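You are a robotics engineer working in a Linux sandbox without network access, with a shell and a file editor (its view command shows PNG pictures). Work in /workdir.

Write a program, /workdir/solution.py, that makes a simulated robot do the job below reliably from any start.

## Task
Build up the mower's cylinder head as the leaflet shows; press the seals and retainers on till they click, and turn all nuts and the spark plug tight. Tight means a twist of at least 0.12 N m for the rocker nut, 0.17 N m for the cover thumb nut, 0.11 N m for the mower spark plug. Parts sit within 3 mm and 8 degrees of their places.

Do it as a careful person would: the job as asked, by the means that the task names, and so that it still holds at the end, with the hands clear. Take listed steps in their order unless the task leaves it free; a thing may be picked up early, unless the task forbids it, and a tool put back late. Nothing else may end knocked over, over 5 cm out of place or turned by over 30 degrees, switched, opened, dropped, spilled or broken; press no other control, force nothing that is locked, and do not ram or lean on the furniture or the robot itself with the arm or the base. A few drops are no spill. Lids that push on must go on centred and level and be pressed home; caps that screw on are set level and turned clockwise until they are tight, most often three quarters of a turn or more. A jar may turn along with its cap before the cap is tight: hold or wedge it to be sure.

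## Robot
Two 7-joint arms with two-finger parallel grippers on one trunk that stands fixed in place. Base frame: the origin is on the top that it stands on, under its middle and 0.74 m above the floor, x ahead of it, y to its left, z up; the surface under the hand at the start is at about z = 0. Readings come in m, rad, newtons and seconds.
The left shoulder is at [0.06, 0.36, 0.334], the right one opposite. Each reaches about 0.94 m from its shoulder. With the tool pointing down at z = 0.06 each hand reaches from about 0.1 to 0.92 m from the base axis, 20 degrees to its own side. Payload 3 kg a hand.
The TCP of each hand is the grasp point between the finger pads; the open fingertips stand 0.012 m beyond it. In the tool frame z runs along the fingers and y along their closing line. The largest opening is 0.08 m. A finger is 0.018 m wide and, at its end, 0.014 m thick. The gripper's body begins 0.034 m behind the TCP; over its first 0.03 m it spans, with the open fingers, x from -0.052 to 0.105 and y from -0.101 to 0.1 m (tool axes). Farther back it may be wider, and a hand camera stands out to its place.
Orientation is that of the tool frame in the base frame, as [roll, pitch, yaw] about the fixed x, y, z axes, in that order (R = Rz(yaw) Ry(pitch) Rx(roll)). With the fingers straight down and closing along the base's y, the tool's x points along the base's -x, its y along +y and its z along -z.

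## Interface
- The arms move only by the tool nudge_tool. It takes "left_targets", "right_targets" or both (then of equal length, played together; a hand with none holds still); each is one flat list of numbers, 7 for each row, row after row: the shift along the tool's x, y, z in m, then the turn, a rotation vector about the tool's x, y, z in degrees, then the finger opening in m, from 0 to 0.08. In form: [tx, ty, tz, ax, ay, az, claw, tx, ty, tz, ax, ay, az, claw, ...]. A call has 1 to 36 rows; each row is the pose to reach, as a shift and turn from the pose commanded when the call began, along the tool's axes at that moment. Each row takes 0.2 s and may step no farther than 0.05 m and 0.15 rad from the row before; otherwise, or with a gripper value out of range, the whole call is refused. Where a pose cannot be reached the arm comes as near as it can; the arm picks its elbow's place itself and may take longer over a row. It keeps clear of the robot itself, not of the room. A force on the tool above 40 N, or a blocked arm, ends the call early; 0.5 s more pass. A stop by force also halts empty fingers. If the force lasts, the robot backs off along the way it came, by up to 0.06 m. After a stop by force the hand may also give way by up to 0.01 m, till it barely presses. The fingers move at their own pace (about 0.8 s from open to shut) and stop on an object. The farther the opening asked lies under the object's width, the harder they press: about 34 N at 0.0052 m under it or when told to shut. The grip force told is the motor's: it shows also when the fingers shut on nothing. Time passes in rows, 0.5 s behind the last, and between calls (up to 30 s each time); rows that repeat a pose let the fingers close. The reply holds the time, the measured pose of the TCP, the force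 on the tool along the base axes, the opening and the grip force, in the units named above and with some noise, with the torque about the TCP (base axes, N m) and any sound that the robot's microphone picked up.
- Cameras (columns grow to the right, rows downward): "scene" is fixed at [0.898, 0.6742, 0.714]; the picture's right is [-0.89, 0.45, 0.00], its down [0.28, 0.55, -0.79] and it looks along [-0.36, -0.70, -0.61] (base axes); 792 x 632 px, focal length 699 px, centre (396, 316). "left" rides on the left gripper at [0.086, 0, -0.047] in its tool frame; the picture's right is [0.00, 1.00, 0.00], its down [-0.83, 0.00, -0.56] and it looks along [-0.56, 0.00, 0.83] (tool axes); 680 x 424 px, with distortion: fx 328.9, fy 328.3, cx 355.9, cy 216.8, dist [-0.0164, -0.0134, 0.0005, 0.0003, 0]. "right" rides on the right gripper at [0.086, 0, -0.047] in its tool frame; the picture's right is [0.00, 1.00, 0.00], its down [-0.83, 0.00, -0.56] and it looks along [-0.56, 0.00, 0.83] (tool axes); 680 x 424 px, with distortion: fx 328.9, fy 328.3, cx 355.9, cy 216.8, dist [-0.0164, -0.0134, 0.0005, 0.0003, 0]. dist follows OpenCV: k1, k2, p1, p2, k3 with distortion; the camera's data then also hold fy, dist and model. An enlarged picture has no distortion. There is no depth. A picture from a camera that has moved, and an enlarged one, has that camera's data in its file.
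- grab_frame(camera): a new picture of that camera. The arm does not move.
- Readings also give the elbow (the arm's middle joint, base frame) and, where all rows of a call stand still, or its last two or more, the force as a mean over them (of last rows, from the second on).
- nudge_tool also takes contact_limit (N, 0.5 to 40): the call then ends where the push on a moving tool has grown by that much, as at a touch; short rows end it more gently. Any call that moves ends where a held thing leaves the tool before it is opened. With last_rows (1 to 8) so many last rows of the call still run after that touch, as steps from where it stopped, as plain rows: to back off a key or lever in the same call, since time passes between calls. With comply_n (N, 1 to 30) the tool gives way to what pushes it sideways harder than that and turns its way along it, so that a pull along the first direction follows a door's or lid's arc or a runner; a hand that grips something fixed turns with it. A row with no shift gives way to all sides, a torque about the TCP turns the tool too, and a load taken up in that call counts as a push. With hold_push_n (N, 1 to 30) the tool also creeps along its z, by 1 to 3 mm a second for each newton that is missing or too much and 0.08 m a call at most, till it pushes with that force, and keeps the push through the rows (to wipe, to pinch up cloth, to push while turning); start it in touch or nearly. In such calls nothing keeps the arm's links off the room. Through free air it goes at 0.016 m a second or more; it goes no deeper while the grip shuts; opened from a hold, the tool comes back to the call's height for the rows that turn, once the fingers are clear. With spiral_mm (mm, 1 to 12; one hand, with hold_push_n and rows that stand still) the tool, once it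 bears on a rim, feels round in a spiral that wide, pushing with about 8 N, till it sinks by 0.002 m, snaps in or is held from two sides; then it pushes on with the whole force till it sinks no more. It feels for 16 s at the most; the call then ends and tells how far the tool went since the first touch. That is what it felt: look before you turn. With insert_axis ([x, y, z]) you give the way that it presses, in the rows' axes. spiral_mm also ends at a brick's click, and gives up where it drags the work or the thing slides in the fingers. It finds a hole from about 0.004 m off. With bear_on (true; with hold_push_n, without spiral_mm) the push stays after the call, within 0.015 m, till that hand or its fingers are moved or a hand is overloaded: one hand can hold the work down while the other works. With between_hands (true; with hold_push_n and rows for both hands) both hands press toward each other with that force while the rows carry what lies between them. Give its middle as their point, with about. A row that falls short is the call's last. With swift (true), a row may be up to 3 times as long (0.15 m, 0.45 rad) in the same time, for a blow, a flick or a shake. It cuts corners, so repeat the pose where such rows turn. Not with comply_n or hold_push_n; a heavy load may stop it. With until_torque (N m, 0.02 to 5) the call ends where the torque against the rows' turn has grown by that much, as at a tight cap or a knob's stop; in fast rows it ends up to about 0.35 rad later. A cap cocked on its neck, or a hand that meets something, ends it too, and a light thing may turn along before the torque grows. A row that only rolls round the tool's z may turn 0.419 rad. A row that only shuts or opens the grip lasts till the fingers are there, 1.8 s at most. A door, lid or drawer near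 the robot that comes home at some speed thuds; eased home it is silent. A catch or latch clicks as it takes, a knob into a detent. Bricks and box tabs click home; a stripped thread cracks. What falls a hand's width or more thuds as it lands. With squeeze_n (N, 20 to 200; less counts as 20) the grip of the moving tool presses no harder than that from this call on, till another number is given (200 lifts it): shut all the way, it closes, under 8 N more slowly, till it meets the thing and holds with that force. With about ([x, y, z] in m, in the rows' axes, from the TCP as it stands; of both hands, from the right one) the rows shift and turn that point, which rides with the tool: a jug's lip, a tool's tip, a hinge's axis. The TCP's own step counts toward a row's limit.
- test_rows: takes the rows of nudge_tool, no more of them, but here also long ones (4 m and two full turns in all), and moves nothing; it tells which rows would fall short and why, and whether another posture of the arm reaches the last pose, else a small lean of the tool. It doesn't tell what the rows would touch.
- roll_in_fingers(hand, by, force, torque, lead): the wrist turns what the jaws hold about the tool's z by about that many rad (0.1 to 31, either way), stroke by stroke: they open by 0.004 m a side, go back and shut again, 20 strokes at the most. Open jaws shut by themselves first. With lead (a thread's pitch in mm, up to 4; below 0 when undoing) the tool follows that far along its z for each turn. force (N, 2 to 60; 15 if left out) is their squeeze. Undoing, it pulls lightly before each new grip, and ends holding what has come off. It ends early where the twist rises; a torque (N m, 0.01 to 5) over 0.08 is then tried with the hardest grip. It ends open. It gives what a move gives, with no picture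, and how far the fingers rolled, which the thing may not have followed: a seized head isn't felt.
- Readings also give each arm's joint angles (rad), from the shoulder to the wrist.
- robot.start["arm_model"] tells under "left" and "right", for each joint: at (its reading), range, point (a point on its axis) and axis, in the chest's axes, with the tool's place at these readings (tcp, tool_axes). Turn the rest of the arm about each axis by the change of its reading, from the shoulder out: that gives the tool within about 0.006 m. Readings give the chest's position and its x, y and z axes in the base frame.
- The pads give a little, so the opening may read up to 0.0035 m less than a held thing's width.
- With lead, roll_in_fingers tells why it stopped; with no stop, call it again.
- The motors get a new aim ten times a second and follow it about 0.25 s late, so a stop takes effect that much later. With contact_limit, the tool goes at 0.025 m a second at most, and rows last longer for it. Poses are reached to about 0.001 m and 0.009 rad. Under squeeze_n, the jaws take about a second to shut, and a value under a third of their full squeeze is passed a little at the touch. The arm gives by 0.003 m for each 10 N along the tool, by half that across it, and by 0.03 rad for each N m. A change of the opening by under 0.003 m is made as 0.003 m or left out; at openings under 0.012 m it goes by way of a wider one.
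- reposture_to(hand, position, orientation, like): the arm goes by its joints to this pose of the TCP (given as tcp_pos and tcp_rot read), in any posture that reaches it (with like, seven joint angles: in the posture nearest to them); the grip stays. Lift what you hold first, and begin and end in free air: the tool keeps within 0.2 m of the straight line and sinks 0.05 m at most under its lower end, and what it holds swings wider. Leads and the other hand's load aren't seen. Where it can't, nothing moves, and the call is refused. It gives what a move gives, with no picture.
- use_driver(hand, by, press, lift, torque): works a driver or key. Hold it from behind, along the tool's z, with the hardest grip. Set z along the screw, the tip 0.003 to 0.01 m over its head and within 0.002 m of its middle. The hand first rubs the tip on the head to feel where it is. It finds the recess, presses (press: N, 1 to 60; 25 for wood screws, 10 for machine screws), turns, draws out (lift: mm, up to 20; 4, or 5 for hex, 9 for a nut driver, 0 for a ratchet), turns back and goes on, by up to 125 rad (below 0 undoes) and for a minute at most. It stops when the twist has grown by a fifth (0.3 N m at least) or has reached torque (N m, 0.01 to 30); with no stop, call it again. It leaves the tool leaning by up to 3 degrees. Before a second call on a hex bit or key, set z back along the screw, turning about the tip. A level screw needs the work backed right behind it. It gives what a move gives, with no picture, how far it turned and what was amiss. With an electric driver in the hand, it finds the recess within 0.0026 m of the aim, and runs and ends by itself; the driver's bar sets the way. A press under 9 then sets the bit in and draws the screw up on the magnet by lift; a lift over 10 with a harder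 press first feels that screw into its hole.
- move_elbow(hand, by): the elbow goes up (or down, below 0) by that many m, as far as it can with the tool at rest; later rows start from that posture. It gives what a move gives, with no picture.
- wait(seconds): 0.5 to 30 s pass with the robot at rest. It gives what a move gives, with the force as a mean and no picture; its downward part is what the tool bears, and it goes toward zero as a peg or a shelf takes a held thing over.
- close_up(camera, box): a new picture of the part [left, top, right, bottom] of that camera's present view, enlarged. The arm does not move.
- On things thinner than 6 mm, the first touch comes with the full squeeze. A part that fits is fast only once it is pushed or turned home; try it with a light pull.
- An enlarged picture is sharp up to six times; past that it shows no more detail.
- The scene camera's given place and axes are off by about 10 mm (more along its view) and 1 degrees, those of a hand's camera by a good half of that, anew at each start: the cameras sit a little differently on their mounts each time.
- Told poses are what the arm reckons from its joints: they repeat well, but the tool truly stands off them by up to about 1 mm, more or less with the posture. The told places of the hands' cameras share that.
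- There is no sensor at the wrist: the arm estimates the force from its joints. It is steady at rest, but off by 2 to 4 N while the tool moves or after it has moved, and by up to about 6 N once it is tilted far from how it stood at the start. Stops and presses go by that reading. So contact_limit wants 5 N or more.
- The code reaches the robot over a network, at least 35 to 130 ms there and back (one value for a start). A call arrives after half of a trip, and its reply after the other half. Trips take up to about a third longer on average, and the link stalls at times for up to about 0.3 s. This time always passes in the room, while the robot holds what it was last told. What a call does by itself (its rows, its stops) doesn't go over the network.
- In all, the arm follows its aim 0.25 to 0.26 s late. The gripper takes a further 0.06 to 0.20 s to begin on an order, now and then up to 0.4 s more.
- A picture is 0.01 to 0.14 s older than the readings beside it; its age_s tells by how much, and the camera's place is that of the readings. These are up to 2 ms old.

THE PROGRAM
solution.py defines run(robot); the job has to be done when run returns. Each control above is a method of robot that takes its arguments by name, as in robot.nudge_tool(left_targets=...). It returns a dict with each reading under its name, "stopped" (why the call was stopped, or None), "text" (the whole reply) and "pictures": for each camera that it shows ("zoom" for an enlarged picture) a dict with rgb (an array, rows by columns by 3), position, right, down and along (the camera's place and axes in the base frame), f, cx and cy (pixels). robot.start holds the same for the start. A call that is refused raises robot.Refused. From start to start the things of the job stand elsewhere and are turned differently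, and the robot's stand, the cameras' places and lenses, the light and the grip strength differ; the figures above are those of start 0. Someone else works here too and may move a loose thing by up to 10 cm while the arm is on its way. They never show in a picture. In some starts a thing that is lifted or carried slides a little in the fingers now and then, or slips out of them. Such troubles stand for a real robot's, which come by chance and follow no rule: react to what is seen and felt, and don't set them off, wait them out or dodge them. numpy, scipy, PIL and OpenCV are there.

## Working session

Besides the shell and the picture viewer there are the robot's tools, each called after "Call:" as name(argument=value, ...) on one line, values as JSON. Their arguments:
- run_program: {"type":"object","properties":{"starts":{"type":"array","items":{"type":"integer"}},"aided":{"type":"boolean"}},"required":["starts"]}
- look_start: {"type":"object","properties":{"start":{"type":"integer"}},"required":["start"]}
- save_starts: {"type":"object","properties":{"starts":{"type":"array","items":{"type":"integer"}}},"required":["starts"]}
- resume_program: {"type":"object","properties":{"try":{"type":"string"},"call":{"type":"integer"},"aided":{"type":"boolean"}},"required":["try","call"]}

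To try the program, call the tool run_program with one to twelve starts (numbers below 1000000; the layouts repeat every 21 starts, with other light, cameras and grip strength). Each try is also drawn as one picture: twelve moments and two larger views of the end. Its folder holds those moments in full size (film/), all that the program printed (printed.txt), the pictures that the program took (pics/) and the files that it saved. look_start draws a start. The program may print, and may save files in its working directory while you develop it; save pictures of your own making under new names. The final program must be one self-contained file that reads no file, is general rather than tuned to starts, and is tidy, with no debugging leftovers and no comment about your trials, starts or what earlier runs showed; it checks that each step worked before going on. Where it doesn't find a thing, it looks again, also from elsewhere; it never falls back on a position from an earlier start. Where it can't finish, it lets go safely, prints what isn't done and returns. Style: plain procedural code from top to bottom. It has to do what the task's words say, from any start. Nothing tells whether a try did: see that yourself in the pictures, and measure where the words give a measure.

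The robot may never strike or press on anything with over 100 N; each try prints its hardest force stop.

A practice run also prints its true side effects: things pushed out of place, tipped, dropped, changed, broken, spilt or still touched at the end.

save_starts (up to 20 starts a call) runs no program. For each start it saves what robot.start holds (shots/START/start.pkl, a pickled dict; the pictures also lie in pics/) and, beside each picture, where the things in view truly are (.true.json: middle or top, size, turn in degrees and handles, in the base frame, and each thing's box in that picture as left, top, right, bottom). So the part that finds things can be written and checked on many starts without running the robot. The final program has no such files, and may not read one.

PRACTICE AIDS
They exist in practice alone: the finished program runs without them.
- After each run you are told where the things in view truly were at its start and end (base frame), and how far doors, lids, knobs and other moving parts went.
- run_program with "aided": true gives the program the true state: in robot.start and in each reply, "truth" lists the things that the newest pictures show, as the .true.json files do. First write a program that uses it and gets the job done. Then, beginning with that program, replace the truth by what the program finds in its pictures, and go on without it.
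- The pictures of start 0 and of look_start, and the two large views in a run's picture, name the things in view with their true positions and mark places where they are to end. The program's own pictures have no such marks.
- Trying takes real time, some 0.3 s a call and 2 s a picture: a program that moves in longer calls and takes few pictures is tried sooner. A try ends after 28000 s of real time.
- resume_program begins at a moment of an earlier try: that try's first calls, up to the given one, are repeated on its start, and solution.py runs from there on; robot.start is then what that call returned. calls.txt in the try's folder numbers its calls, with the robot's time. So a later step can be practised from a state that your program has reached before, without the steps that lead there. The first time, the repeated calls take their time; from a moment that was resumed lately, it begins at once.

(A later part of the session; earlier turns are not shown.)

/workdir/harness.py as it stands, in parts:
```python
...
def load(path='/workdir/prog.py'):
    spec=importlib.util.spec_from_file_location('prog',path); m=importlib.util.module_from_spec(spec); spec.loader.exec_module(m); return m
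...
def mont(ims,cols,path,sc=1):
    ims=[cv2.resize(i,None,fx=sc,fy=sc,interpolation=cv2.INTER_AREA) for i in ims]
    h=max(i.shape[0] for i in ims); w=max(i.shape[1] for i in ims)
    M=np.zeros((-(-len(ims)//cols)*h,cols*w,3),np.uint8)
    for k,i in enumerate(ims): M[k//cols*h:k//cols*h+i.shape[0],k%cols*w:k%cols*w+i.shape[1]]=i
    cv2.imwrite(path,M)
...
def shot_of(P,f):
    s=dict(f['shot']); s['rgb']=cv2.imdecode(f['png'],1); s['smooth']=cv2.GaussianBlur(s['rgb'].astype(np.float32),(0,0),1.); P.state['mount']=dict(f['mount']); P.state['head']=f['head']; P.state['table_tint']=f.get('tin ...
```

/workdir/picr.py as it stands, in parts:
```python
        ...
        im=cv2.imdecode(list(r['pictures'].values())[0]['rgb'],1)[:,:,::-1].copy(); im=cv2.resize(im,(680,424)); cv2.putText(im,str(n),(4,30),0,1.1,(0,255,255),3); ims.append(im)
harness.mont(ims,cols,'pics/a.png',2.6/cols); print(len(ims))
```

```bash
cd /workdir && cat src/g_fit.py
```

```text
# ---------------------------------------------------------------- fitting parts

# In the leaflet's order: the part, the hand, its place on the head, and the tool's yaw there.
STEPS = (
    [(kind, 'left', -30, 26 * s, 0) for kind in ('seal', 'spring', 'retainer') for s in BOTH]
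    + [('plate', 'left', 12, 0, 0)]
    + [(kind, 'left', u, 26 * s, 0) for kind, u in (('pushrod', 24), ('rocker', 0), ('rocker nut', 0)) for s in BOTH]
    + [('gasket', 'right', 0, 0, 90), ('cover', 'right', 0, 0, 90), ('thumb nut', 'right', 0, -80, 90),
       ('thumb nut', 'left', 0, 80, -90), ('plug', 'left', 94, 0, 0)])

PRESSED = {'seal': 9, 'retainer': 12}  # the opening at which the fingertips bear on them

# Height of the TCP over the deck, the tool's tilt, the turn of one stroke, the turns that run the
# part down and draw it tight, and the twist wanted in N m.
THREADS = {
    'rocker nut': dict(height=72.5, tilt=0, sweep=270, turns=8.2, twist=0.12),
    'thumb nut': dict(height=46, tilt=0, sweep=70, turns=7.4, twist=0.17),
    'plug': dict(height=18, tilt=PLUG_TILT, sweep=84, turns=6.3, twist=0.11),
}


def seat_for(axis, kind, height):
    """The load's pose on its place at a height, turned so that the tool has the yaw meant for it."""
    grip_yaw = yaw_of(inv(state['load']['held']))
    if kind in LARGE:
        grip_yaw = 90 if grip_yaw > 0 else -90
    return axis @ pose(z=height, yaw=0 if kind in ('plate', 'rocker') else -grip_yaw)


def set_on(hand, kind, axis):
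    """Carries the load to its place and lowers it as far as the hand gets it."""
    part = PARTS[kind]
    for _ in range(3):
        hover = seat_for(axis, kind, part['entry'] + 3)
        above = raised(hover, 10) @ inv(state['load']['held'])
        travel(hand, above, height=carrying_height(kind))
        if wound_up(hand):
            note('UNWIND', state[hand + '_joint angles'])  #dev
            park(hand)
            travel(hand, above, height=carrying_height(kind) + 20)
        state['offered'] = True
        look_in_hand()
        settle(hand, hover @ inv(state['load']['held']), 0.5)
        check_grip(hand, kind)
        note('hover', place_of(inv(hover) @ tcp(hand) @ state['load']['held']), place_of(state['load']['held']))  #dev
        if kind == 'gasket' or lower(seat_for(axis, kind, part['rest'])) or state['clicked']:
            return
        move(hand, raised(hover, 10) @ inv(state['load']['held']), step=10)
    raise Trouble('the %s does not go down onto its place' % kind)


def press(hand, kind, axis, height):
    """Pushes a seal or a retainer from a height down its stem with the fingertips until it clicks."""
    top = max(piece['top'] for piece in SHAPES[kind]) + TIP
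    over = axis @ tool(z=height + top + 8)
    for _ in range(2):
        if state['clicked']:
            return
        move(hand, over)
        jaws(hand, PRESSED[kind])
        settle(hand, over)
        feel(hand, axis @ tool(z=PARTS[kind]['seat'] + top - 2))
        for _ in range(30):
            stopped = play_rows(hand, [[0, 0, 1.6, 0, 0, 0, PRESSED[kind]]] * 2)['stopped']
            left = (inv(axis) @ tcp(hand))[2, 3] - top - PARTS[kind]['seat']
            firm = stopped or state[hand + '_ft_force'][2] > 34
            if state['clicked'] or firm or left < -5:
                break
        note('pressed', state['clicked'], left, state[hand + '_ft_force'])  #dev
        move(hand, raised(over, 12), step=10)
    if not state['clicked'] and not (firm and abs(left) < 2):
        raise Trouble('the %s did not click' % kind)


def turned_about(axis, frame, angle):
    """A pose turned clockwise about an upright axis."""
    return axis @ pose(yaw=-angle) @ inv(axis) @ frame


def start_thread(hand, kind, axis):
    """Turns a nut or the plug in the hand until a light pull shows that its thread has taken."""
    for _ in range(3):
        start = tcp(hand)
        follow(hand, [turned_about(axis, start, angle) for angle in range(7, 36, 7)])
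        turned = tcp(hand)
        follow(hand, [raised(turned, 4)] * 3)
        rise = tcp(hand)[2, 3] - turned[2, 3]
        note('pull', rise, state[hand + '_ft_force'])  #dev
        check_grip(hand, kind)
        if rise < 2.2:
            play_rows(hand, [[*(-4 * tcp(hand)[2, :3]), 0, 0, 0, 0]])
            return
        settle(hand, raised(start, 5))
        if not lower(seat_for(axis, kind, PARTS[kind]['rest'])):
            break
    raise Trouble('the thread of the %s does not take' % kind)


def stroke_start(hand, kind, axis, sweep):
    """Where a stroke begins. The long ones on the rocker nuts use most of the wrist's range."""
    middle = axis @ tool(z=THREADS[kind]['height'], tilt=THREADS[kind]['tilt'])
    return turned_about(axis, middle, wrist_roll(hand, middle) * (kind == 'rocker nut') - sweep / 2)


def turning_rows(tilt, sweep, step, opening):
    """Rows that turn a tilted tool clockwise about the vertical."""
    down = np.array([-np.sin(np.radians(tilt)), 0, np.cos(np.radians(tilt))])
    return [[0, 0, 0, *(down * angle), opening] for angle in np.linspace(0, sweep, int(np.ceil(sweep / step)) + 1)]


def run_down(hand, kind, axis, turns):
    """Grips, turns, lets go and turns back, for so many turns. On a tight part the full grip slips."""
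    tilt, sweep = THREADS[kind]['tilt'], THREADS[kind]['sweep']
    step, opening = 8.4 if tilt else 24, PARTS[kind]['width'] + 8
    stroke = turning_rows(tilt, sweep, step, 0) + turning_rows(tilt, sweep, step, opening)[::-1]
    start, left, stops = stroke_start(hand, kind, axis, sweep), int(np.ceil(turns * 360 / sweep)), 0
    while left > 0 and stops < 6:
        if state['opening'][hand] == 0:
            jaws(hand, opening)
        settle(hand, start, 1.2)
        if not alike(tcp(hand), start, 3.5, 5):
            park(hand)
            raise Trouble('the %s arm is too cramped to turn the %s' % (hand, kind))
        count = min(36 // len(stroke), left) if left > 8 else 1
        if play_rows(hand, stroke * count)['stopped']:
            stops += 1
            jaws(hand, opening)
        else:
            left -= count
        note('stroke', left, state['robot'].spin(kind, axis))  #dev


def resists(hand, kind, axis):
    """Whether a slow stroke on a nut meets the twist that is wanted."""
    thread = THREADS[kind]
    settle(hand, stroke_start(hand, kind, axis, 60), 1.2)
    jaws(hand, 0)
    check_grip(hand, kind)
    stopped = play_rows(hand, turning_rows(0, 60, 10, 0)[1:], until_torque=thread['twist'])['stopped']
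    jaws(hand, PARTS[kind]['width'] + 8)
    note('resists', bool(stopped), state['robot'].spin(kind, axis))  #dev
    return bool(stopped)


def flats_resist(hand, axis):
    """Turns the plug by its hexagon. Once it is tight, its corners pry the jaws apart."""
    start = axis @ tool(z=-8, yaw=30, tilt=40)
    jaws(hand, 36)
    settle(hand, raised(start, max(0, tcp(hand)[2, 3] - start[2, 3])), 1.2)
    feel(hand, start, 8)
    settle(hand, start, 1.2)
    play_rows(hand, [[0] * 7] * 2, squeeze_n=26)
    widths = [width(hand)]
    while len(widths) < 11 and widths[-1] < min(widths) + 1.3:
        play(hand, [turned_about(axis, start, 7 * len(widths))])
        widths.append(width(hand))
    play_rows(hand, [[0, 0, 0, 0, 0, 0, 36]], squeeze_n=200)
    note('flats', widths, state['robot'].spin('plug', axis))  #dev
    if not 19 < min(widths) < 24:
        raise Trouble('the hexagon of the plug is not between the fingers')
    return widths[-1] >= min(widths) + 1.3


def screw(hand, kind, axis):
    """Turns a nut or the plug, which the hand has set on its thread, until it is tight."""
    start_thread(hand, kind, axis)
    release(8)
    run_down(hand, kind, axis, THREADS[kind]['turns'])
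    if kind == 'plug':
        if not any(flats_resist(hand, axis) for _ in range(8)):
            raise Trouble('the plug does not come tight')
        return
    for _ in range(2):
        if not any(resists(hand, kind, axis) for _ in range(8)):
            raise Trouble('the %s does not come tight' % kind)
        run_down(hand, kind, axis, 0.5)


def painted(shot, kind, frame):
    """How much of a part's upper rim has its colour in a picture. Steel and black parts always pass."""
    if kind not in LOOKS or LOOKS[kind][0] == 'neutral':
        return 1.0
    face = SHAPES[kind][0]
    pixels = project(shot, apply(frame, at_height(face['points'] - 2 * face['normals'], face['top'])))
    return cv2.remap(coloured(shot, LOOKS[kind][0]), pixels[None].astype(np.float32), None, cv2.INTER_LINEAR).mean()


def in_place(frame, seat):
    error = inv(seat) @ frame
    return norm(error[:2, 3]) < 2.5 and abs(error[2, 3]) < 3.6 and angle_between(frame, seat) < 5


def locate(hand, kind, seat):
    """Looks for a part on or over its seat, from other sides too if need be. Gives its pose or None."""
    part, others = PARTS[kind], fixtures(hand)
    lifts = np.arange(0, part['entry'] - part['seat'] + 5, 7)
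    spread = (0.7, 0.7, 3, 2, 2, 8 if kind == 'plug' else 3 * (kind in TURNED))
    target = place_of(seat) * [1, 1, 0] + [0, 0, DECK + 30]
    best, least = None, 0.5
    for turn in (0, 55, -55):
        if turn or norm(place_of(tcp(hand)) - target) > 150:
            try:
                travel(hand, aim(hand, target, 270 if kind in LARGE else 220, turn, 15), 40, 250)
            except Trouble:
                continue
        else:
            move(hand, raised(tcp(hand), 55))
        shot = picture(hand, np.vstack([around(kind, seat, 12), around(kind, raised(seat, lifts[-1]), 0)]))
        for lift in lifts:
            frame, match = max((fit([shot], kind, raised(seat, lift) @ pose(yaw=yaw), spread, 4, others=others)
                                for yaw in ((0, 15, 30, 45) if kind == 'plug' else (0,))), key=lambda entry: entry[1])
            colour = painted(shot, kind, frame)
            if lift == 0 or match > 0.5: seen('seated', shot, kind, frame, match, others, seat, [*turn_of(inv(seat) @ frame), colour])  #dev
            if match > 0.5 and colour > 0.15 and in_place(frame, seat):
                return frame
            if match > least and colour > 0.15:
                best, least = frame, match
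    return best


def free_hand(hand):
    """Puts down what a hand still holds, or else opens it, and lifts it clear."""
    load = state['load']
    if load and load['hand'] == hand:
        try:
            load['width'] = max(width(hand), 5)
            check_grip(hand, load['kind'])
            put_down(hand)
        except SETBACKS:
            if width(hand) > 3:
                feel(hand, raised(tcp(hand), -tcp(hand)[2, 3]))
            lose(load['kind'], tcp(hand))
        state['load'] = None
    if tcp(hand)[2, 3] < 230 or state['opening'][hand] == 0:
        jaws(hand, min(80, width(hand) + 10))
        move(hand, raised(tcp(hand), max(0, 230 - tcp(hand)[2, 3])))


def bring(hand, kind, axis, found):
    """Gets a part onto its place and makes it fast. found is its pose if it is on the head already."""
    if found is not None and kind in PRESSED:
        travel(hand, axis @ tool(z=90), height=carrying_height(kind))
        press(hand, kind, axis, (inv(axis) @ found)[2, 3] + 2)
        return
    if found is not None and kind in THREADS:
        goal = axis @ tool(z=max((inv(axis) @ found)[2, 3] + PARTS[kind]['grip'], THREADS[kind]['height']),
                           tilt=THREADS[kind]['tilt'])
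        travel(hand, raised(goal, 40), PARTS[kind]['width'] + 8, carrying_height(kind))
        close_on(hand, dict(kind=kind, pose=raised(axis, (inv(axis) @ found)[2, 3])), goal)
        lower(seat_for(axis, kind, PARTS[kind]['rest']))
    elif found is not None:
        thing = dict(kind=kind, pose=found)
        plan = plan_grip(hand, thing)
        if not plan:
            raise Trouble('the %s sits askew and cannot be taken again' % kind)
        take(hand, thing, *plan)
        set_on(hand, kind, axis)
    else:
        fetch(hand, kind)
        set_on(hand, kind, axis)
    if kind in THREADS:
        screw(hand, kind, axis)
        return
    release(13 if kind in LARGE else 8.5)
    if kind in PRESSED:
        press(hand, kind, axis, PARTS[kind]['rest'])


def fit_part(kind, hand, u, v, yaw):
    """One step of the leaflet, tried again as long as there is hope."""
    axis = state['head'][hand] @ pose(u, v, 0, yaw)
    seat = state['head'][hand] @ pose(u, v, PARTS[kind]['seat'])
    state.update(clicked=False, offered=False)
    found, fast, searches = None, False, 0
    for attempt in range(10):
        if attempt == 2:
            state['fallen'].add(kind)
        try:
            bring(hand, kind, axis, found)
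            fast = True
        except SETBACKS as trouble:
            print('Setback in fitting the %s: %s.' % (kind, trouble))
            note('CRASH', __import__('traceback').format_exc().replace('\n', '|')) if not isinstance(trouble, Trouble) else 0  #dev
            note('TROUBLE', trouble, state['robot'].truth(kind, True))  #dev
            act('grab_frame', camera='scene')  #dev
            note('  truth', state['robot'].truth(kind, True))  #dev
            searches += isinstance(trouble, Missing)
            if searches == 3:
                raise
            fast = state['clicked'] or kind not in PRESSED and kind not in THREADS
            for either in HANDS:
                free_hand(either)
        if state['offered']:
            use(hand)
            found = locate(hand, kind, seat)
            state['offered'] = found is not None
            if found is not None:
                state['lost'] = None
            elif not state['lost']:
                lose(kind, seat)
            if found is not None and fast and in_place(found, seat):
                note('DONE', kind, state['robot'].truth(kind))  #dev
                state['fitted'].append((kind, inv(state['head'][hand]) @ seat))
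                return
            note('DOUBT', kind, found is not None, state['robot'].truth(kind))  #dev
    raise Trouble('the %s could not be fitted' % kind)


def run(robot):
    """Does the steps of the leaflet one by one, and leaves both hands empty and clear."""
    begin(robot)
    try:
        state['wanted'] = {step[0] for step in STEPS}
        survey()
        for index, step in enumerate(STEPS):
            state['wanted'] = {later[0] for later in STEPS[index:]}
            note('STEP', *step)  #dev
            fit_part(*step)
    except SETBACKS as trouble:
        print('Stopped: %s.' % trouble)
        note('STOPPED', __import__('traceback').format_exc().replace('\n', '|'))  #dev
    for hand in HANDS:
        try:
            free_hand(hand)
            park(hand)
        except SETBACKS as trouble:
            print('The %s hand is not parked: %s.' % (hand, trouble))
    missing = [step[0] for step in STEPS[len(state['fitted']):]]
    print('Not done: %s.' % ', '.join(missing) if missing else 'The cylinder head is built up.')
```

```bash
cd /workdir && cat harness.py t34.py t36.py exp4.py exprun.py devrun.py ed.py build.py; python3 t34.py | head -90
```

```text
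"""Development only: wraps the robot so that replies are logged, and replays such logs."""
import pickle, time, cv2, numpy as np, importlib.util, sys, os, traceback
def load(path='/workdir/prog.py'):
    spec=importlib.util.spec_from_file_location('prog',path); m=importlib.util.module_from_spec(spec); spec.loader.exec_module(m); return m
def pack(r):
    r=dict(r)
    if r.get('pictures'):
        r['pictures']={k:dict(p,rgb=cv2.imencode('.png',np.ascontiguousarray(p['rgb']))[1]) for k,p in r['pictures'].items()}
    return r
def unpack(r):
    r=dict(r)
    if r.get('pictures'): r['pictures']={k:dict(p,rgb=cv2.imdecode(p['rgb'],1)) for k,p in r['pictures'].items()}
    return r
class Logged:
    def __init__(s,robot):
        s._r=robot; s.start=robot.start; s.Refused=robot.Refused; s._f=open('replies.pkl','wb'); s.n=0; s.clock=0; s.last=robot.start
        pickle.dump(('start',{},pack(robot.start)),s._f)
    def __getattr__(s,name):
        def f(**kw):
            try: r=getattr(s._r,name)(**kw)
            except s.Refused as e:
                pickle.dump((name,kw,{'refused':str(e)}),s._f); s._f.flush(); raise
            s.n+=1; s.clock=r.get('clock',s.clock); s.last=r
            pickle.dump((name,kw,pack(r)),s._f); s._f.flush(); return r
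        return f
def records(d):
    f=open(os.path.join(d,'replies.pkl'),'rb')
    while True:
        try: yield pickle.load(f)
        except EOFError: return
class End(BaseException): pass
class Replay:
    class Refused(Exception): pass
    def __init__(s,d):
        s._it=records(d); s.start=unpack(next(s._it)[2]); s.n=0; s.clock=0; s.last=s.start
    def __getattr__(s,name):
        def f(**kw):
            try: n,k,r=next(s._it)
            except StopIteration: raise End('log ends')
            if n!=name: raise End(f'diverged at call {s.n+1}: log has {n}, program asks {name}')
            if 'refused' in r: raise s.Refused(r['refused'])
            s.n+=1; s.clock=r.get('clock',s.clock); s.last=unpack(r); return s.last
        return f
def overlay(P,shot,kind,frame,others=(),text='',k=1):
    im=cv2.resize(np.ascontiguousarray(shot['rgb'][:,:,::-1]),None,fx=k,fy=k,interpolation=cv2.INTER_CUBIC) if k!=1 else np.ascontiguousarray(shot['rgb'][:,:,::-1])
    pts,al,w=P.outline(shot,kind,frame,others)
    if len(pts):
        px,n=P.drawn(shot,frame,pts,al); off,tr=P.nearest_edges(shot,px,n,2.5)
        for a,o,t in zip(px,off,tr): cv2.circle(im,tuple(int(round(q)) for q in (a+.5)*k-.5),2,(0,255,0) if t>0 and abs(o)<2 else (0,0,255),-1)
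    cv2.putText(im,text,(4,22),0,0.75,(0,255,255),2)
    return im
def mont(ims,cols,path,sc=1):
    ims=[cv2.resize(i,None,fx=sc,fy=sc,interpolation=cv2.INTER_AREA) for i in ims]
    h=max(i.shape[0] for i in ims); w=max(i.shape[1] for i in ims)
    M=np.zeros((-(-len(ims)//cols)*h,cols*w,3),np.uint8)
    for k,i in enumerate(ims): M[k//cols*h:k//cols*h+i.shape[0],k%cols*w:k%cols*w+i.shape[1]]=i
    cv2.imwrite(path,M)
NAMES={'seal':'stem seal','spring':'valve spring','retainer':'spring retainer','plate':'guide plate','rocker':'rocker arm','rocker nut':'rocker nut','pushrod':'pushrod','gasket':'cork gasket','cover':'rocker cover','thumb nut':'cover thumb nut','plug':'spark plug'}
def _truth(s,kind,every=False):
    return [([round(c*1000) for c in t['centre']],t['yaw'],t['tilt'],[round(c*1000) for c in t['foot_top_z']]) for t in s.last.get('truth') or [] if NAMES[kind] in t['name'] and (every or t['centre'][2]>.06)]
Logged.truth=_truth; Replay.truth=_truth
def _spin(s,kind,axis):
    T=[t for t in s.truth(kind) if np.hypot(*(np.array(t[0][:2])-axis[:2,3]))<6]
    return f'{T[0][1]:.0f}/{T[0][3][0]}' if T else '-'
Logged.spin=_spin; Replay.spin=_spin
def fmt(x):
    if isinstance(x,np.ndarray): return '['+' '.join(f'{v:.1f}' for v in x.ravel())+']'
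    if isinstance(x,(float,np.floating)): return f'{x:.2f}'
    if isinstance(x,list) and x and isinstance(x[0],(float,np.floating)): return '['+' '.join(f'{v:.2f}' for v in x)+']'
    return str(x)
def attach(P,robot,log='log.txt',fits='fits.pkl'):
    f=open(log,'w'); g=open(fits,'wb'); t0=time.time()
    def note(*a): f.write(f'{robot.n:4d} {robot.clock:6.0f} {time.time()-t0:5.0f} '+' '.join(fmt(x) for x in a)+'\n'); f.flush()
    def seen(tag,shot,kind,frame,match,others,guess,extra=''):
        note(tag,kind,match,frame[:3,3]-guess[:3,3],extra)
        pickle.dump(dict(tag=tag,kind=kind,frame=frame,match=match,guess=guess,others=[dict(kind=o['kind'],pose=o['pose']) for o in others],mount=dict(P.state['mount']),head=dict(P.state['head']),tint=dict(P.state['table_tint']),shot={k:v for k,v in shot.items() if k in('hand','wide','opening','tool','call','f','fy','cx','cy','dist')}),g); g.flush()
    P.note=note; P.seen=seen
def fits(P,d):
    """the logged fits of a run, with their pictures"""
    F=[]; g=open(os.path.join(d,'fits.pkl'),'rb')
    while True:
        try: F.append(pickle.load(g))
        except EOFError: break
    want={f['shot']['call'] for f in F}; pics={}; n=0
    for name,kw,r in records(d):
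        if name=='start' or 'refused' in r: continue
        n+=1
        if n in want: pics[n]=list(r['pictures'].values())[0]['rgb']
    for f in F: f['png']=pics[f['shot']['call']]; f['dir']=d
    return F
def shot_of(P,f):
    s=dict(f['shot']); s['rgb']=cv2.imdecode(f['png'],1); s['smooth']=cv2.GaussianBlur(s['rgb'].astype(np.float32),(0,0),1.); P.state['mount']=dict(f['mount']); P.state['head']=f['head']; P.state['table_tint']=f.get('tint',{}); return s
import harness,pickle,sys,numpy as np,glob,time,cv2
P=harness.load(); S=P.state; P.note=P.seen=lambda *a:0
def groups(d,kinds):
    F=[f for f in harness.fits(P,d) if f['tag']=='examine' and f['kind'] in kinds]; G=[]
    for f in F:
        if G and f['kind']==G[-1][0]['kind'] and np.allclose(f['frame'],G[-1][0]['frame']) and f['shot']['call']-G[-1][-1]['shot']['call']<5 and len(G[-1])<3: G[-1].append(f)
        else: G.append([f])
    return G
if __name__=='__main__':
    out=[]
    for d in sorted(glob.glob('runs/0*')):
        try: L=open(d+'/log.txt').read()
        except OSError: continue
        if not any('examined '+k in L for k in P.LARGE): continue
        try: G=groups(d,P.LARGE)
        except Exception as e: print(d,e); continue
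        for g in G[:14]:
            tr=[l.split('0.0]')[-1] for l in L.split('\n') if ' examine ' in l and int(l.split()[0])==g[-1]['shot']['call']][:1]
            print(len(out),d,g[0]['kind'],g[-1]['shot']['call'],len(g),g[0]['frame'][:3,3].round(),tr)
            out.append(g)
    pickle.dump(out,open('L34.pkl','wb'))
import harness,numpy as np
from numpy.linalg import inv
P=harness.load(); S=P.state
S.update(head={'right':P.pose(415,40,85)},fixed=[dict(kind='leaflet',pose=P.pose(290,-50,0,0,63))],fitted=[(k,P.pose(u,v,P.PARTS[k]['seat'])) for k,h,u,v,y in P.STEPS[:13]])
F=P.fixtures('right'); axis=S['head']['right']@P.pose(0,0,0,90)
for strip,s in ((1,1),(-1,1),(1,-1)):
  for along in (0,12):
    for lean,deep in ((0,0),(0,7),(5,4),(10,0),(10,7),(15,7),(15,9),(25,7)):
        g=P.tool(54*strip,along,12.5-12-lean/8-deep,90*s,lean=-lean*strip*s)@P.pose(z=-12)
        S['load']=dict(held=inv(g))
        T=P.seat_for(axis,'gasket',23)@g
        nh=[f for f in F if f['kind']!='leaflet']
        print(strip,s,along,lean,deep,'tcp',(T[:3,3]-axis[:3,3]).round(1),'z axis',T[:3,2].round(2),'palm %.1f'%P.clearance(P.apply(T,P.PALM),F),'fingers shut %.1f open %.1f'%tuple(P.clearance(P.apply(T,P.skin(P.fingers(w),2)),F) for w in (11,24)))
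"""drops parts and has the program recover them"""
import numpy as np,os,re,harness,traceback
from numpy.linalg import inv,norm
def go(P,robot):
    S=P.state; seed=int(re.findall(r'start(\d+)',os.getcwd()+' start0')[0]); rng=np.random.default_rng(seed)
    P.begin(robot); S['wanted']={s[0] for s in P.STEPS}; P.survey()
    steps={s[0]:s for s in P.STEPS[::-1]}
    kinds=[k for k in steps if k not in('cover','gasket')]; rng.shuffle(kinds); kinds+=['gasket']*(seed%2)
    for kind in kinds:
        _,hand,u,v,yaw=steps[kind]; P.note('STEP',kind,hand,u,v,yaw)
        try:
            P.fetch(hand,kind)
            axis=S['head'][hand]@P.pose(u,v,0,yaw); goal=P.raised(P.seat_for(axis,kind,P.PARTS[kind]['entry']+3),10)@inv(S['load']['held'])
            h=P.carrying_height(kind); a=P.tcp(hand); w=[a,P.raised(a,max(0,h-a[2,3])),P.raised(goal,max(0,h-goal[2,3]))]
            if kind in P.ROUND+('rocker','plate') and rng.random()<.6:
                for t in rng.permutation(np.arange(-180,180,30)):
                    g=P.tool(*(a[:2,3]+rng.uniform(-25,25,2)),rng.uniform(110,150),t,rng.uniform(60,80))
                    if P.reachable(hand,g) and P.gripper_room(hand,g,40,P.obstacles(hand))>15: break
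                P.travel(hand,g); P.jaws(hand,40)
            else:
                poses=P.line(hand,w[0],w[1])+P.line(hand,w[1],w[2])
                k=int(rng.integers(1,max(2,int(len(poses)*(.4 if kind in('cover','gasket') else .6))+1)))
                poses=poses[:k+3][:36]; P.play(hand,poses,[0 if i<k else P.PARTS[kind]['width']+12 for i in range(len(poses))])
            P.jaws(hand,0); P.free_hand(hand); P.note('dropped',S['lost'][1])
            for attempt in range(4):
                try:
                    P.fetch(hand,kind); P.note('RECOVERED',kind,robot.truth(kind,True)); P.put_down(hand); break
                except P.Trouble as e:
                    P.note('TROUBLE',e)
                    for either in P.HANDS: P.free_hand(either)
                    if 'no way' in str(e) or 'to be found' in str(e): break
        except P.Trouble as e:
            P.note('TROUBLE',e)
            for either in P.HANDS: P.free_hand(either)
        except Exception: P.note('CRASH',traceback.format_exc().replace('\n','|')); S['load']=None; P.free_hand(hand)
        S['lost']=None
import sys; sys.path.insert(0,'/workdir')
import harness, shutil
def run(robot):
    shutil.copy('/workdir/prog.py','prog.py'); shutil.copy('/workdir/EXP.py','exp.py'); P=harness.load('prog.py'); robot=harness.Logged(robot); harness.attach(P,robot); harness.load('exp.py').go(P,robot)
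import sys; sys.path.insert(0,'/workdir')
import harness, shutil
def run(robot):
    shutil.copy('/workdir/prog.py','prog.py'); P=harness.load('prog.py'); robot=harness.Logged(robot); harness.attach(P,robot); P.run(robot)
def sub(path,old,new):
    import glob
    path=glob.glob('/workdir/src/%s_*.py'%path)[0] if len(path)==1 else path
    s=open(path).read(); assert s.count(old)==1,(path,old,s.count(old)); open(path,'w').write(s.replace(old,new))
import glob,re,shutil
text='\n\n\n'.join(open(f).read().strip('\n') for f in sorted(glob.glob('src/[a-z]_*.py')))+'\n'
open('prog.py','w').write(text)
open('final.py','w').write(''.join(l for l in text.splitlines(True) if '#dev' not in l))
0 runs/027_start17 gasket 646 1 [ 269. -393.    5.] [' [[([317, -375, 18], 111.0, 0, [16, 20])]]']
1 runs/027_start17 gasket 650 2 [ 317. -377.    5.] [' [[([317, -375, 18], 111.0, 0, [16, 20])]]']
2 runs/027_start19 gasket 744 3 [ 415. -251.    6.] [' [[([401, -246, 18], 96.0, 0, [16, 20])]]']
3 runs/027_start19 gasket 750 3 [ 402. -246.    6.] [' [[([401, -246, 18], 96.0, 0, [16, 20])]]']
4 runs/027_start19 gasket 766 3 [ 342. -256.    6.] [' [[([401, -246, 18], 96.0, 0, [16, 20])]]']
5 runs/027_start19 gasket 773 3 [ 393. -242.    6.] [' [[([401, -246, 18], 96.0, 0, [16, 20])]]']
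6 runs/027_start19 gasket 789 3 [ 343. -253.    6.] [' [[([404, -245, 18], 96.0, 0, [16, 20])]]']
7 runs/027_start19 gasket 796 3 [ 442. -250.    6.] [' [[([404, -245, 18], 96.0, 0, [16, 20])]]']
8 runs/027_start19 gasket 802 3 [ 405. -246.    6.] [' [[([404, -245, 18], 96.0, 0, [16, 20])]]']
9 runs/028_start18 gasket 447 2 [ 344. -310.    5.] [' [[([394, -313, 18], 85.0, 0, [16, 20])]]']
10 runs/028_start18 gasket 453 3 [ 394. -313.   15.] [' [[([394, -313, 18], 85.0, 0, [16, 20])]]']
11 runs/028_start18 cover 472 3 [ 605. -336.    0.] [' [[([605, -334, 49], 88.0, 0, [0, 97])]]']
12 runs/028_start26 cover 448 3 [ 605. -385.    1.] [' [[([604, -385, 49], 79.0, 0, [0, 97])]]']
13 runs/028_start85 cover 441 3 [472.  37.  85.] [' [[([568, -258, 49], 90.0, 0, [0, 97])]]']
14 runs/028_start85 cover 448 3 [ 571. -261.    0.] [' [[([568, -258, 49], 90.0, 0, [0, 97])]]']
15 runs/028_start85 cover 457 3 [ 567. -258.    0.] [' [[([568, -258, 49], 90.0, 0, [0, 97])]]']
16 runs/028_start85 cover 491 3 [ 605. -410.    0.] [' [[([605, -411, 49], 90.0, 0, [0, 97])]]']
17 runs/029_start24 gasket 424 3 [ 409. -245.    5.] [' [[([411, -164, 12], 89.0, 6, [0, 25])]]']
18 runs/029_start24 gasket 430 3 [ 417. -267.    5.] [' [[([411, -164, 12], 89.0, 6, [0, 25])]]']
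19 runs/029_start24 gasket 447 3 [ 409. -243.    5.] [' [[([411, -163, 12], 89.0, 6, [0, 24])]]']
20 runs/029_start24 gasket 453 3 [ 418. -269.    5.] [' [[([411, -163, 12], 89.0, 6, [0, 24])]]']
21 runs/029_start24 gasket 469 3 [ 362. -164.    0.] [' [[([411, -163, 12], 89.0, 6, [0, 24])]]']
22 runs/029_start24 gasket 476 3 [ 411. -163.    0.] [' [[([411, -163, 12], 89.0, 6, [0, 24])]]']
23 runs/029_start24 cover 497 3 [ 605. -385.    0.] [' [[([605, -384, 49], 115.0, 0, [0, 97])]]']
24 runs/029_start31 cover 442 3 [ 605. -385.    1.] [' [[([604, -384, 49], 81.0, 0, [0, 97])]]']
25 runs/029_start33 cover 444 3 [ 605. -435.    1.] [' [[([606, -435, 49], 79.0, 0, [0, 97])]]']
26 runs/029_start36 gasket 515 3 [ 410. -170.    0.] [' [[([410, -170, 18], 90.0, 0, [16, 20])]]']
27 runs/029_start36 gasket 529 3 [ 399. -168.    0.] [' [[([412, -170, 18], 90.0, 0, [16, 20])]]']
28 runs/029_start36 cover 551 3 [ 605. -285.    0.] [' [[([606, -285, 49], 72.0, 0, [0, 97])]]']
29 runs/029_start40 gasket 469 3 [ 350. -252.    6.] [' [[([400, -247, 18], 96.0, 0, [16, 20])]]']
30 runs/029_start40 gasket 476 3 [ 391. -244.    6.] [' [[([400, -247, 18], 96.0, 0, [16, 20])]]']
31 runs/029_start40 cover 509 3 [ 592. -371.    1.] [' [[([585, -368, 49], 85.0, 0, [0, 97])]]']
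32 runs/029_start40 cover 515 3 [ 586. -368.    1.] [' [[([585, -368, 49], 85.0, 0, [0, 97])]]']
33 runs/031_start100 gasket 432 3 [399. 150.   1.] [' [[([414, -54, 104], 90.0, 0, [102, 106])]]']
34 runs/031_start100 gasket 438 3 [322. -38.   1.] [' [[([414, -54, 104], 90.0, 0, [102, 106])]]']
35 runs/031_start100 gasket 445 3 [403. 191.   1.] [' [[([414, -54, 104], 90.0, 0, [102, 106])]]']
36 runs/031_start100 gasket 447 1 [442. -38.   1.] [' [[([414, -54, 104], 90.0, 0, [102, 106])]]']
37 runs/031_start100 gasket 451 1 [ 402. -102.    0.] [' [[([414, -54, 104], 90.0, 0, [102, 106])]]']
38 runs/031_start100 gasket 470 3 [ 411. -272.    0.] [' [[([414, -54, 104], 90.0, 0, [102, 106])]]']
39 runs/031_start100 gasket 489 3 [ 413. -271.    0.] [' [[([414, -54, 104], 90.0, 0, [102, 106])]]']
40 runs/031_start100 gasket 501 1 [ 426. -122.    0.] [' [[([414, -54, 104], 90.0, 0, [102, 106])]]']
41 runs/031_start100 gasket 503 1 [408. -66.   0.] [' [[([414, -54, 104], 90.0, 0, [102, 106])]]']
42 runs/031_start100 gasket 506 1 [ 425. -103.    0.] [' [[([414, -54, 104], 90.0, 0, [102, 106])]]']
43 runs/031_start100 gasket 509 1 [419. -85.   0.] [' [[([414, -54, 104], 90.0, 0, [102, 106])]]']
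44 runs/031_start100 gasket 512 1 [411. -77.   0.] [' [[([414, -54, 104], 90.0, 0, [102, 106])]]']
45 runs/031_start100 gasket 515 1 [ 423. -100.    0.] [' [[([414, -54, 104], 90.0, 0, [102, 106])]]']
46 runs/031_start100 gasket 518 1 [410. -71.   0.] [' [[([414, -54, 104], 90.0, 0, [102, 106])]]']
47 runs/031_start102 cover 480 3 [ 605. -335.    0.] [' [[([605, -336, 49], 88.0, 0, [0, 97])]]']
48 runs/031_start105 cover 485 3 [ 606. -392.    0.] [' [[([613, -405, 49], 104.0, 0, [0, 97])]]']
49 runs/031_start105 cover 491 3 [ 612. -405.    0.] [' [[([613, -405, 49], 104.0, 0, [0, 97])]]']
50 runs/031_start106 cover 437 3 [ 605. -384.    0.] [' [[([605, -386, 49], 89.0, 0, [0, 97])]]']
51 runs/031_start108 cover 425 3 [ 605. -385.    0.] [' [[([604, -385, 49], 115.0, 0, [0, 97])]]']
52 runs/031_start110 cover 461 3 [ 605. -384.    0.] [' [[([605, -385, 49], 79.0, 0, [0, 97])]]']
53 runs/031_start37 gasket 493 3 [ 462. -181.    1.] [' [[([397, -164, 64], 127.0, 37, [-2, 130])]]']
54 runs/031_start37 gasket 500 3 [398. 150.  -0.] [' [[([397, -164, 64], 127.0, 37, [-2, 130])]]']
55 runs/031_start37 gasket 506 3 [401. 190.  -0.] [' [[([397, -164, 64], 127.0, 37, [-2, 130])]]']
56 runs/031_start37 gasket 511 2 [ 319. -102.    1.] [' [[([397, -164, 64], 127.0, 37, [-2, 130])]]']
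57 runs/031_start37 gasket 527 3 [ 400. -191.    1.] [' [[([397, -164, 64], 127.0, 37, [-2, 130])]]']
58 runs/031_start37 gasket 534 3 [404. 197.  -0.] [' [[([397, -164, 64], 127.0, 37, [-2, 130])]]']
59 runs/031_start37 gasket 540 3 [401. 156.  -0.] [' [[([397, -164, 64], 127.0, 37, [-2, 130])]]']
60 runs/031_start37 gasket 544 1 [ 436. -145.    1.] [' [[([397, -164, 64], 127.0, 37, [-2, 130])]]']
61 runs/031_start37 gasket 560 3 [ 405. -191.    1.] [' [[([397, -164, 64], 127.0, 37, [-2, 130])]]']
62 runs/031_start37 gasket 567 3 [400. 156.  -0.] [' [[([397, -164, 64], 127.0, 37, [-2, 130])]]']
63 runs/031_start37 gasket 570 1 [ 444. -144.    1.] [' [[([397, -164, 64], 127.0, 37, [-2, 130])]]']
64 runs/031_start37 gasket 577 3 [404. 197.  -0.] [' [[([397, -164, 64], 127.0, 37, [-2, 130])]]']
65 runs/031_start37 gasket 592 3 [ 325. -159.    1.] [' [[([397, -164, 64], 127.0, 37, [-2, 130])]]']
66 runs/031_start37 gasket 599 3 [ 358. -199.    1.] [' [[([397, -164, 64], 127.0, 37, [-2, 130])]]']
```

```bash
cd /workdir && cat > t37.py <<'E'
import harness,pickle,numpy as np,cv2,sys
P=harness.load(); S=P.state; P.note=P.seen=lambda *a:0
L=pickle.load(open('L34.pkl','rb'))
ims=[]
for i in map(int,sys.argv[1:]):
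    g=L[i]
    for k in range(3):
        if k<len(g):
            s=harness.shot_of(P,g[k]); im=np.ascontiguousarray(s['rgb'][:,:,::-1]); cv2.putText(im,f'{i}.{k}',(4,22),0,0.75,(0,255,255),2)
        else: im=np.zeros_like(im)
        ims.append(im)
harness.mont(ims,3,'pics/a.png',0.8)
E
python3 t37.py 53 57 65 34 38
```

```text
(no output)
```

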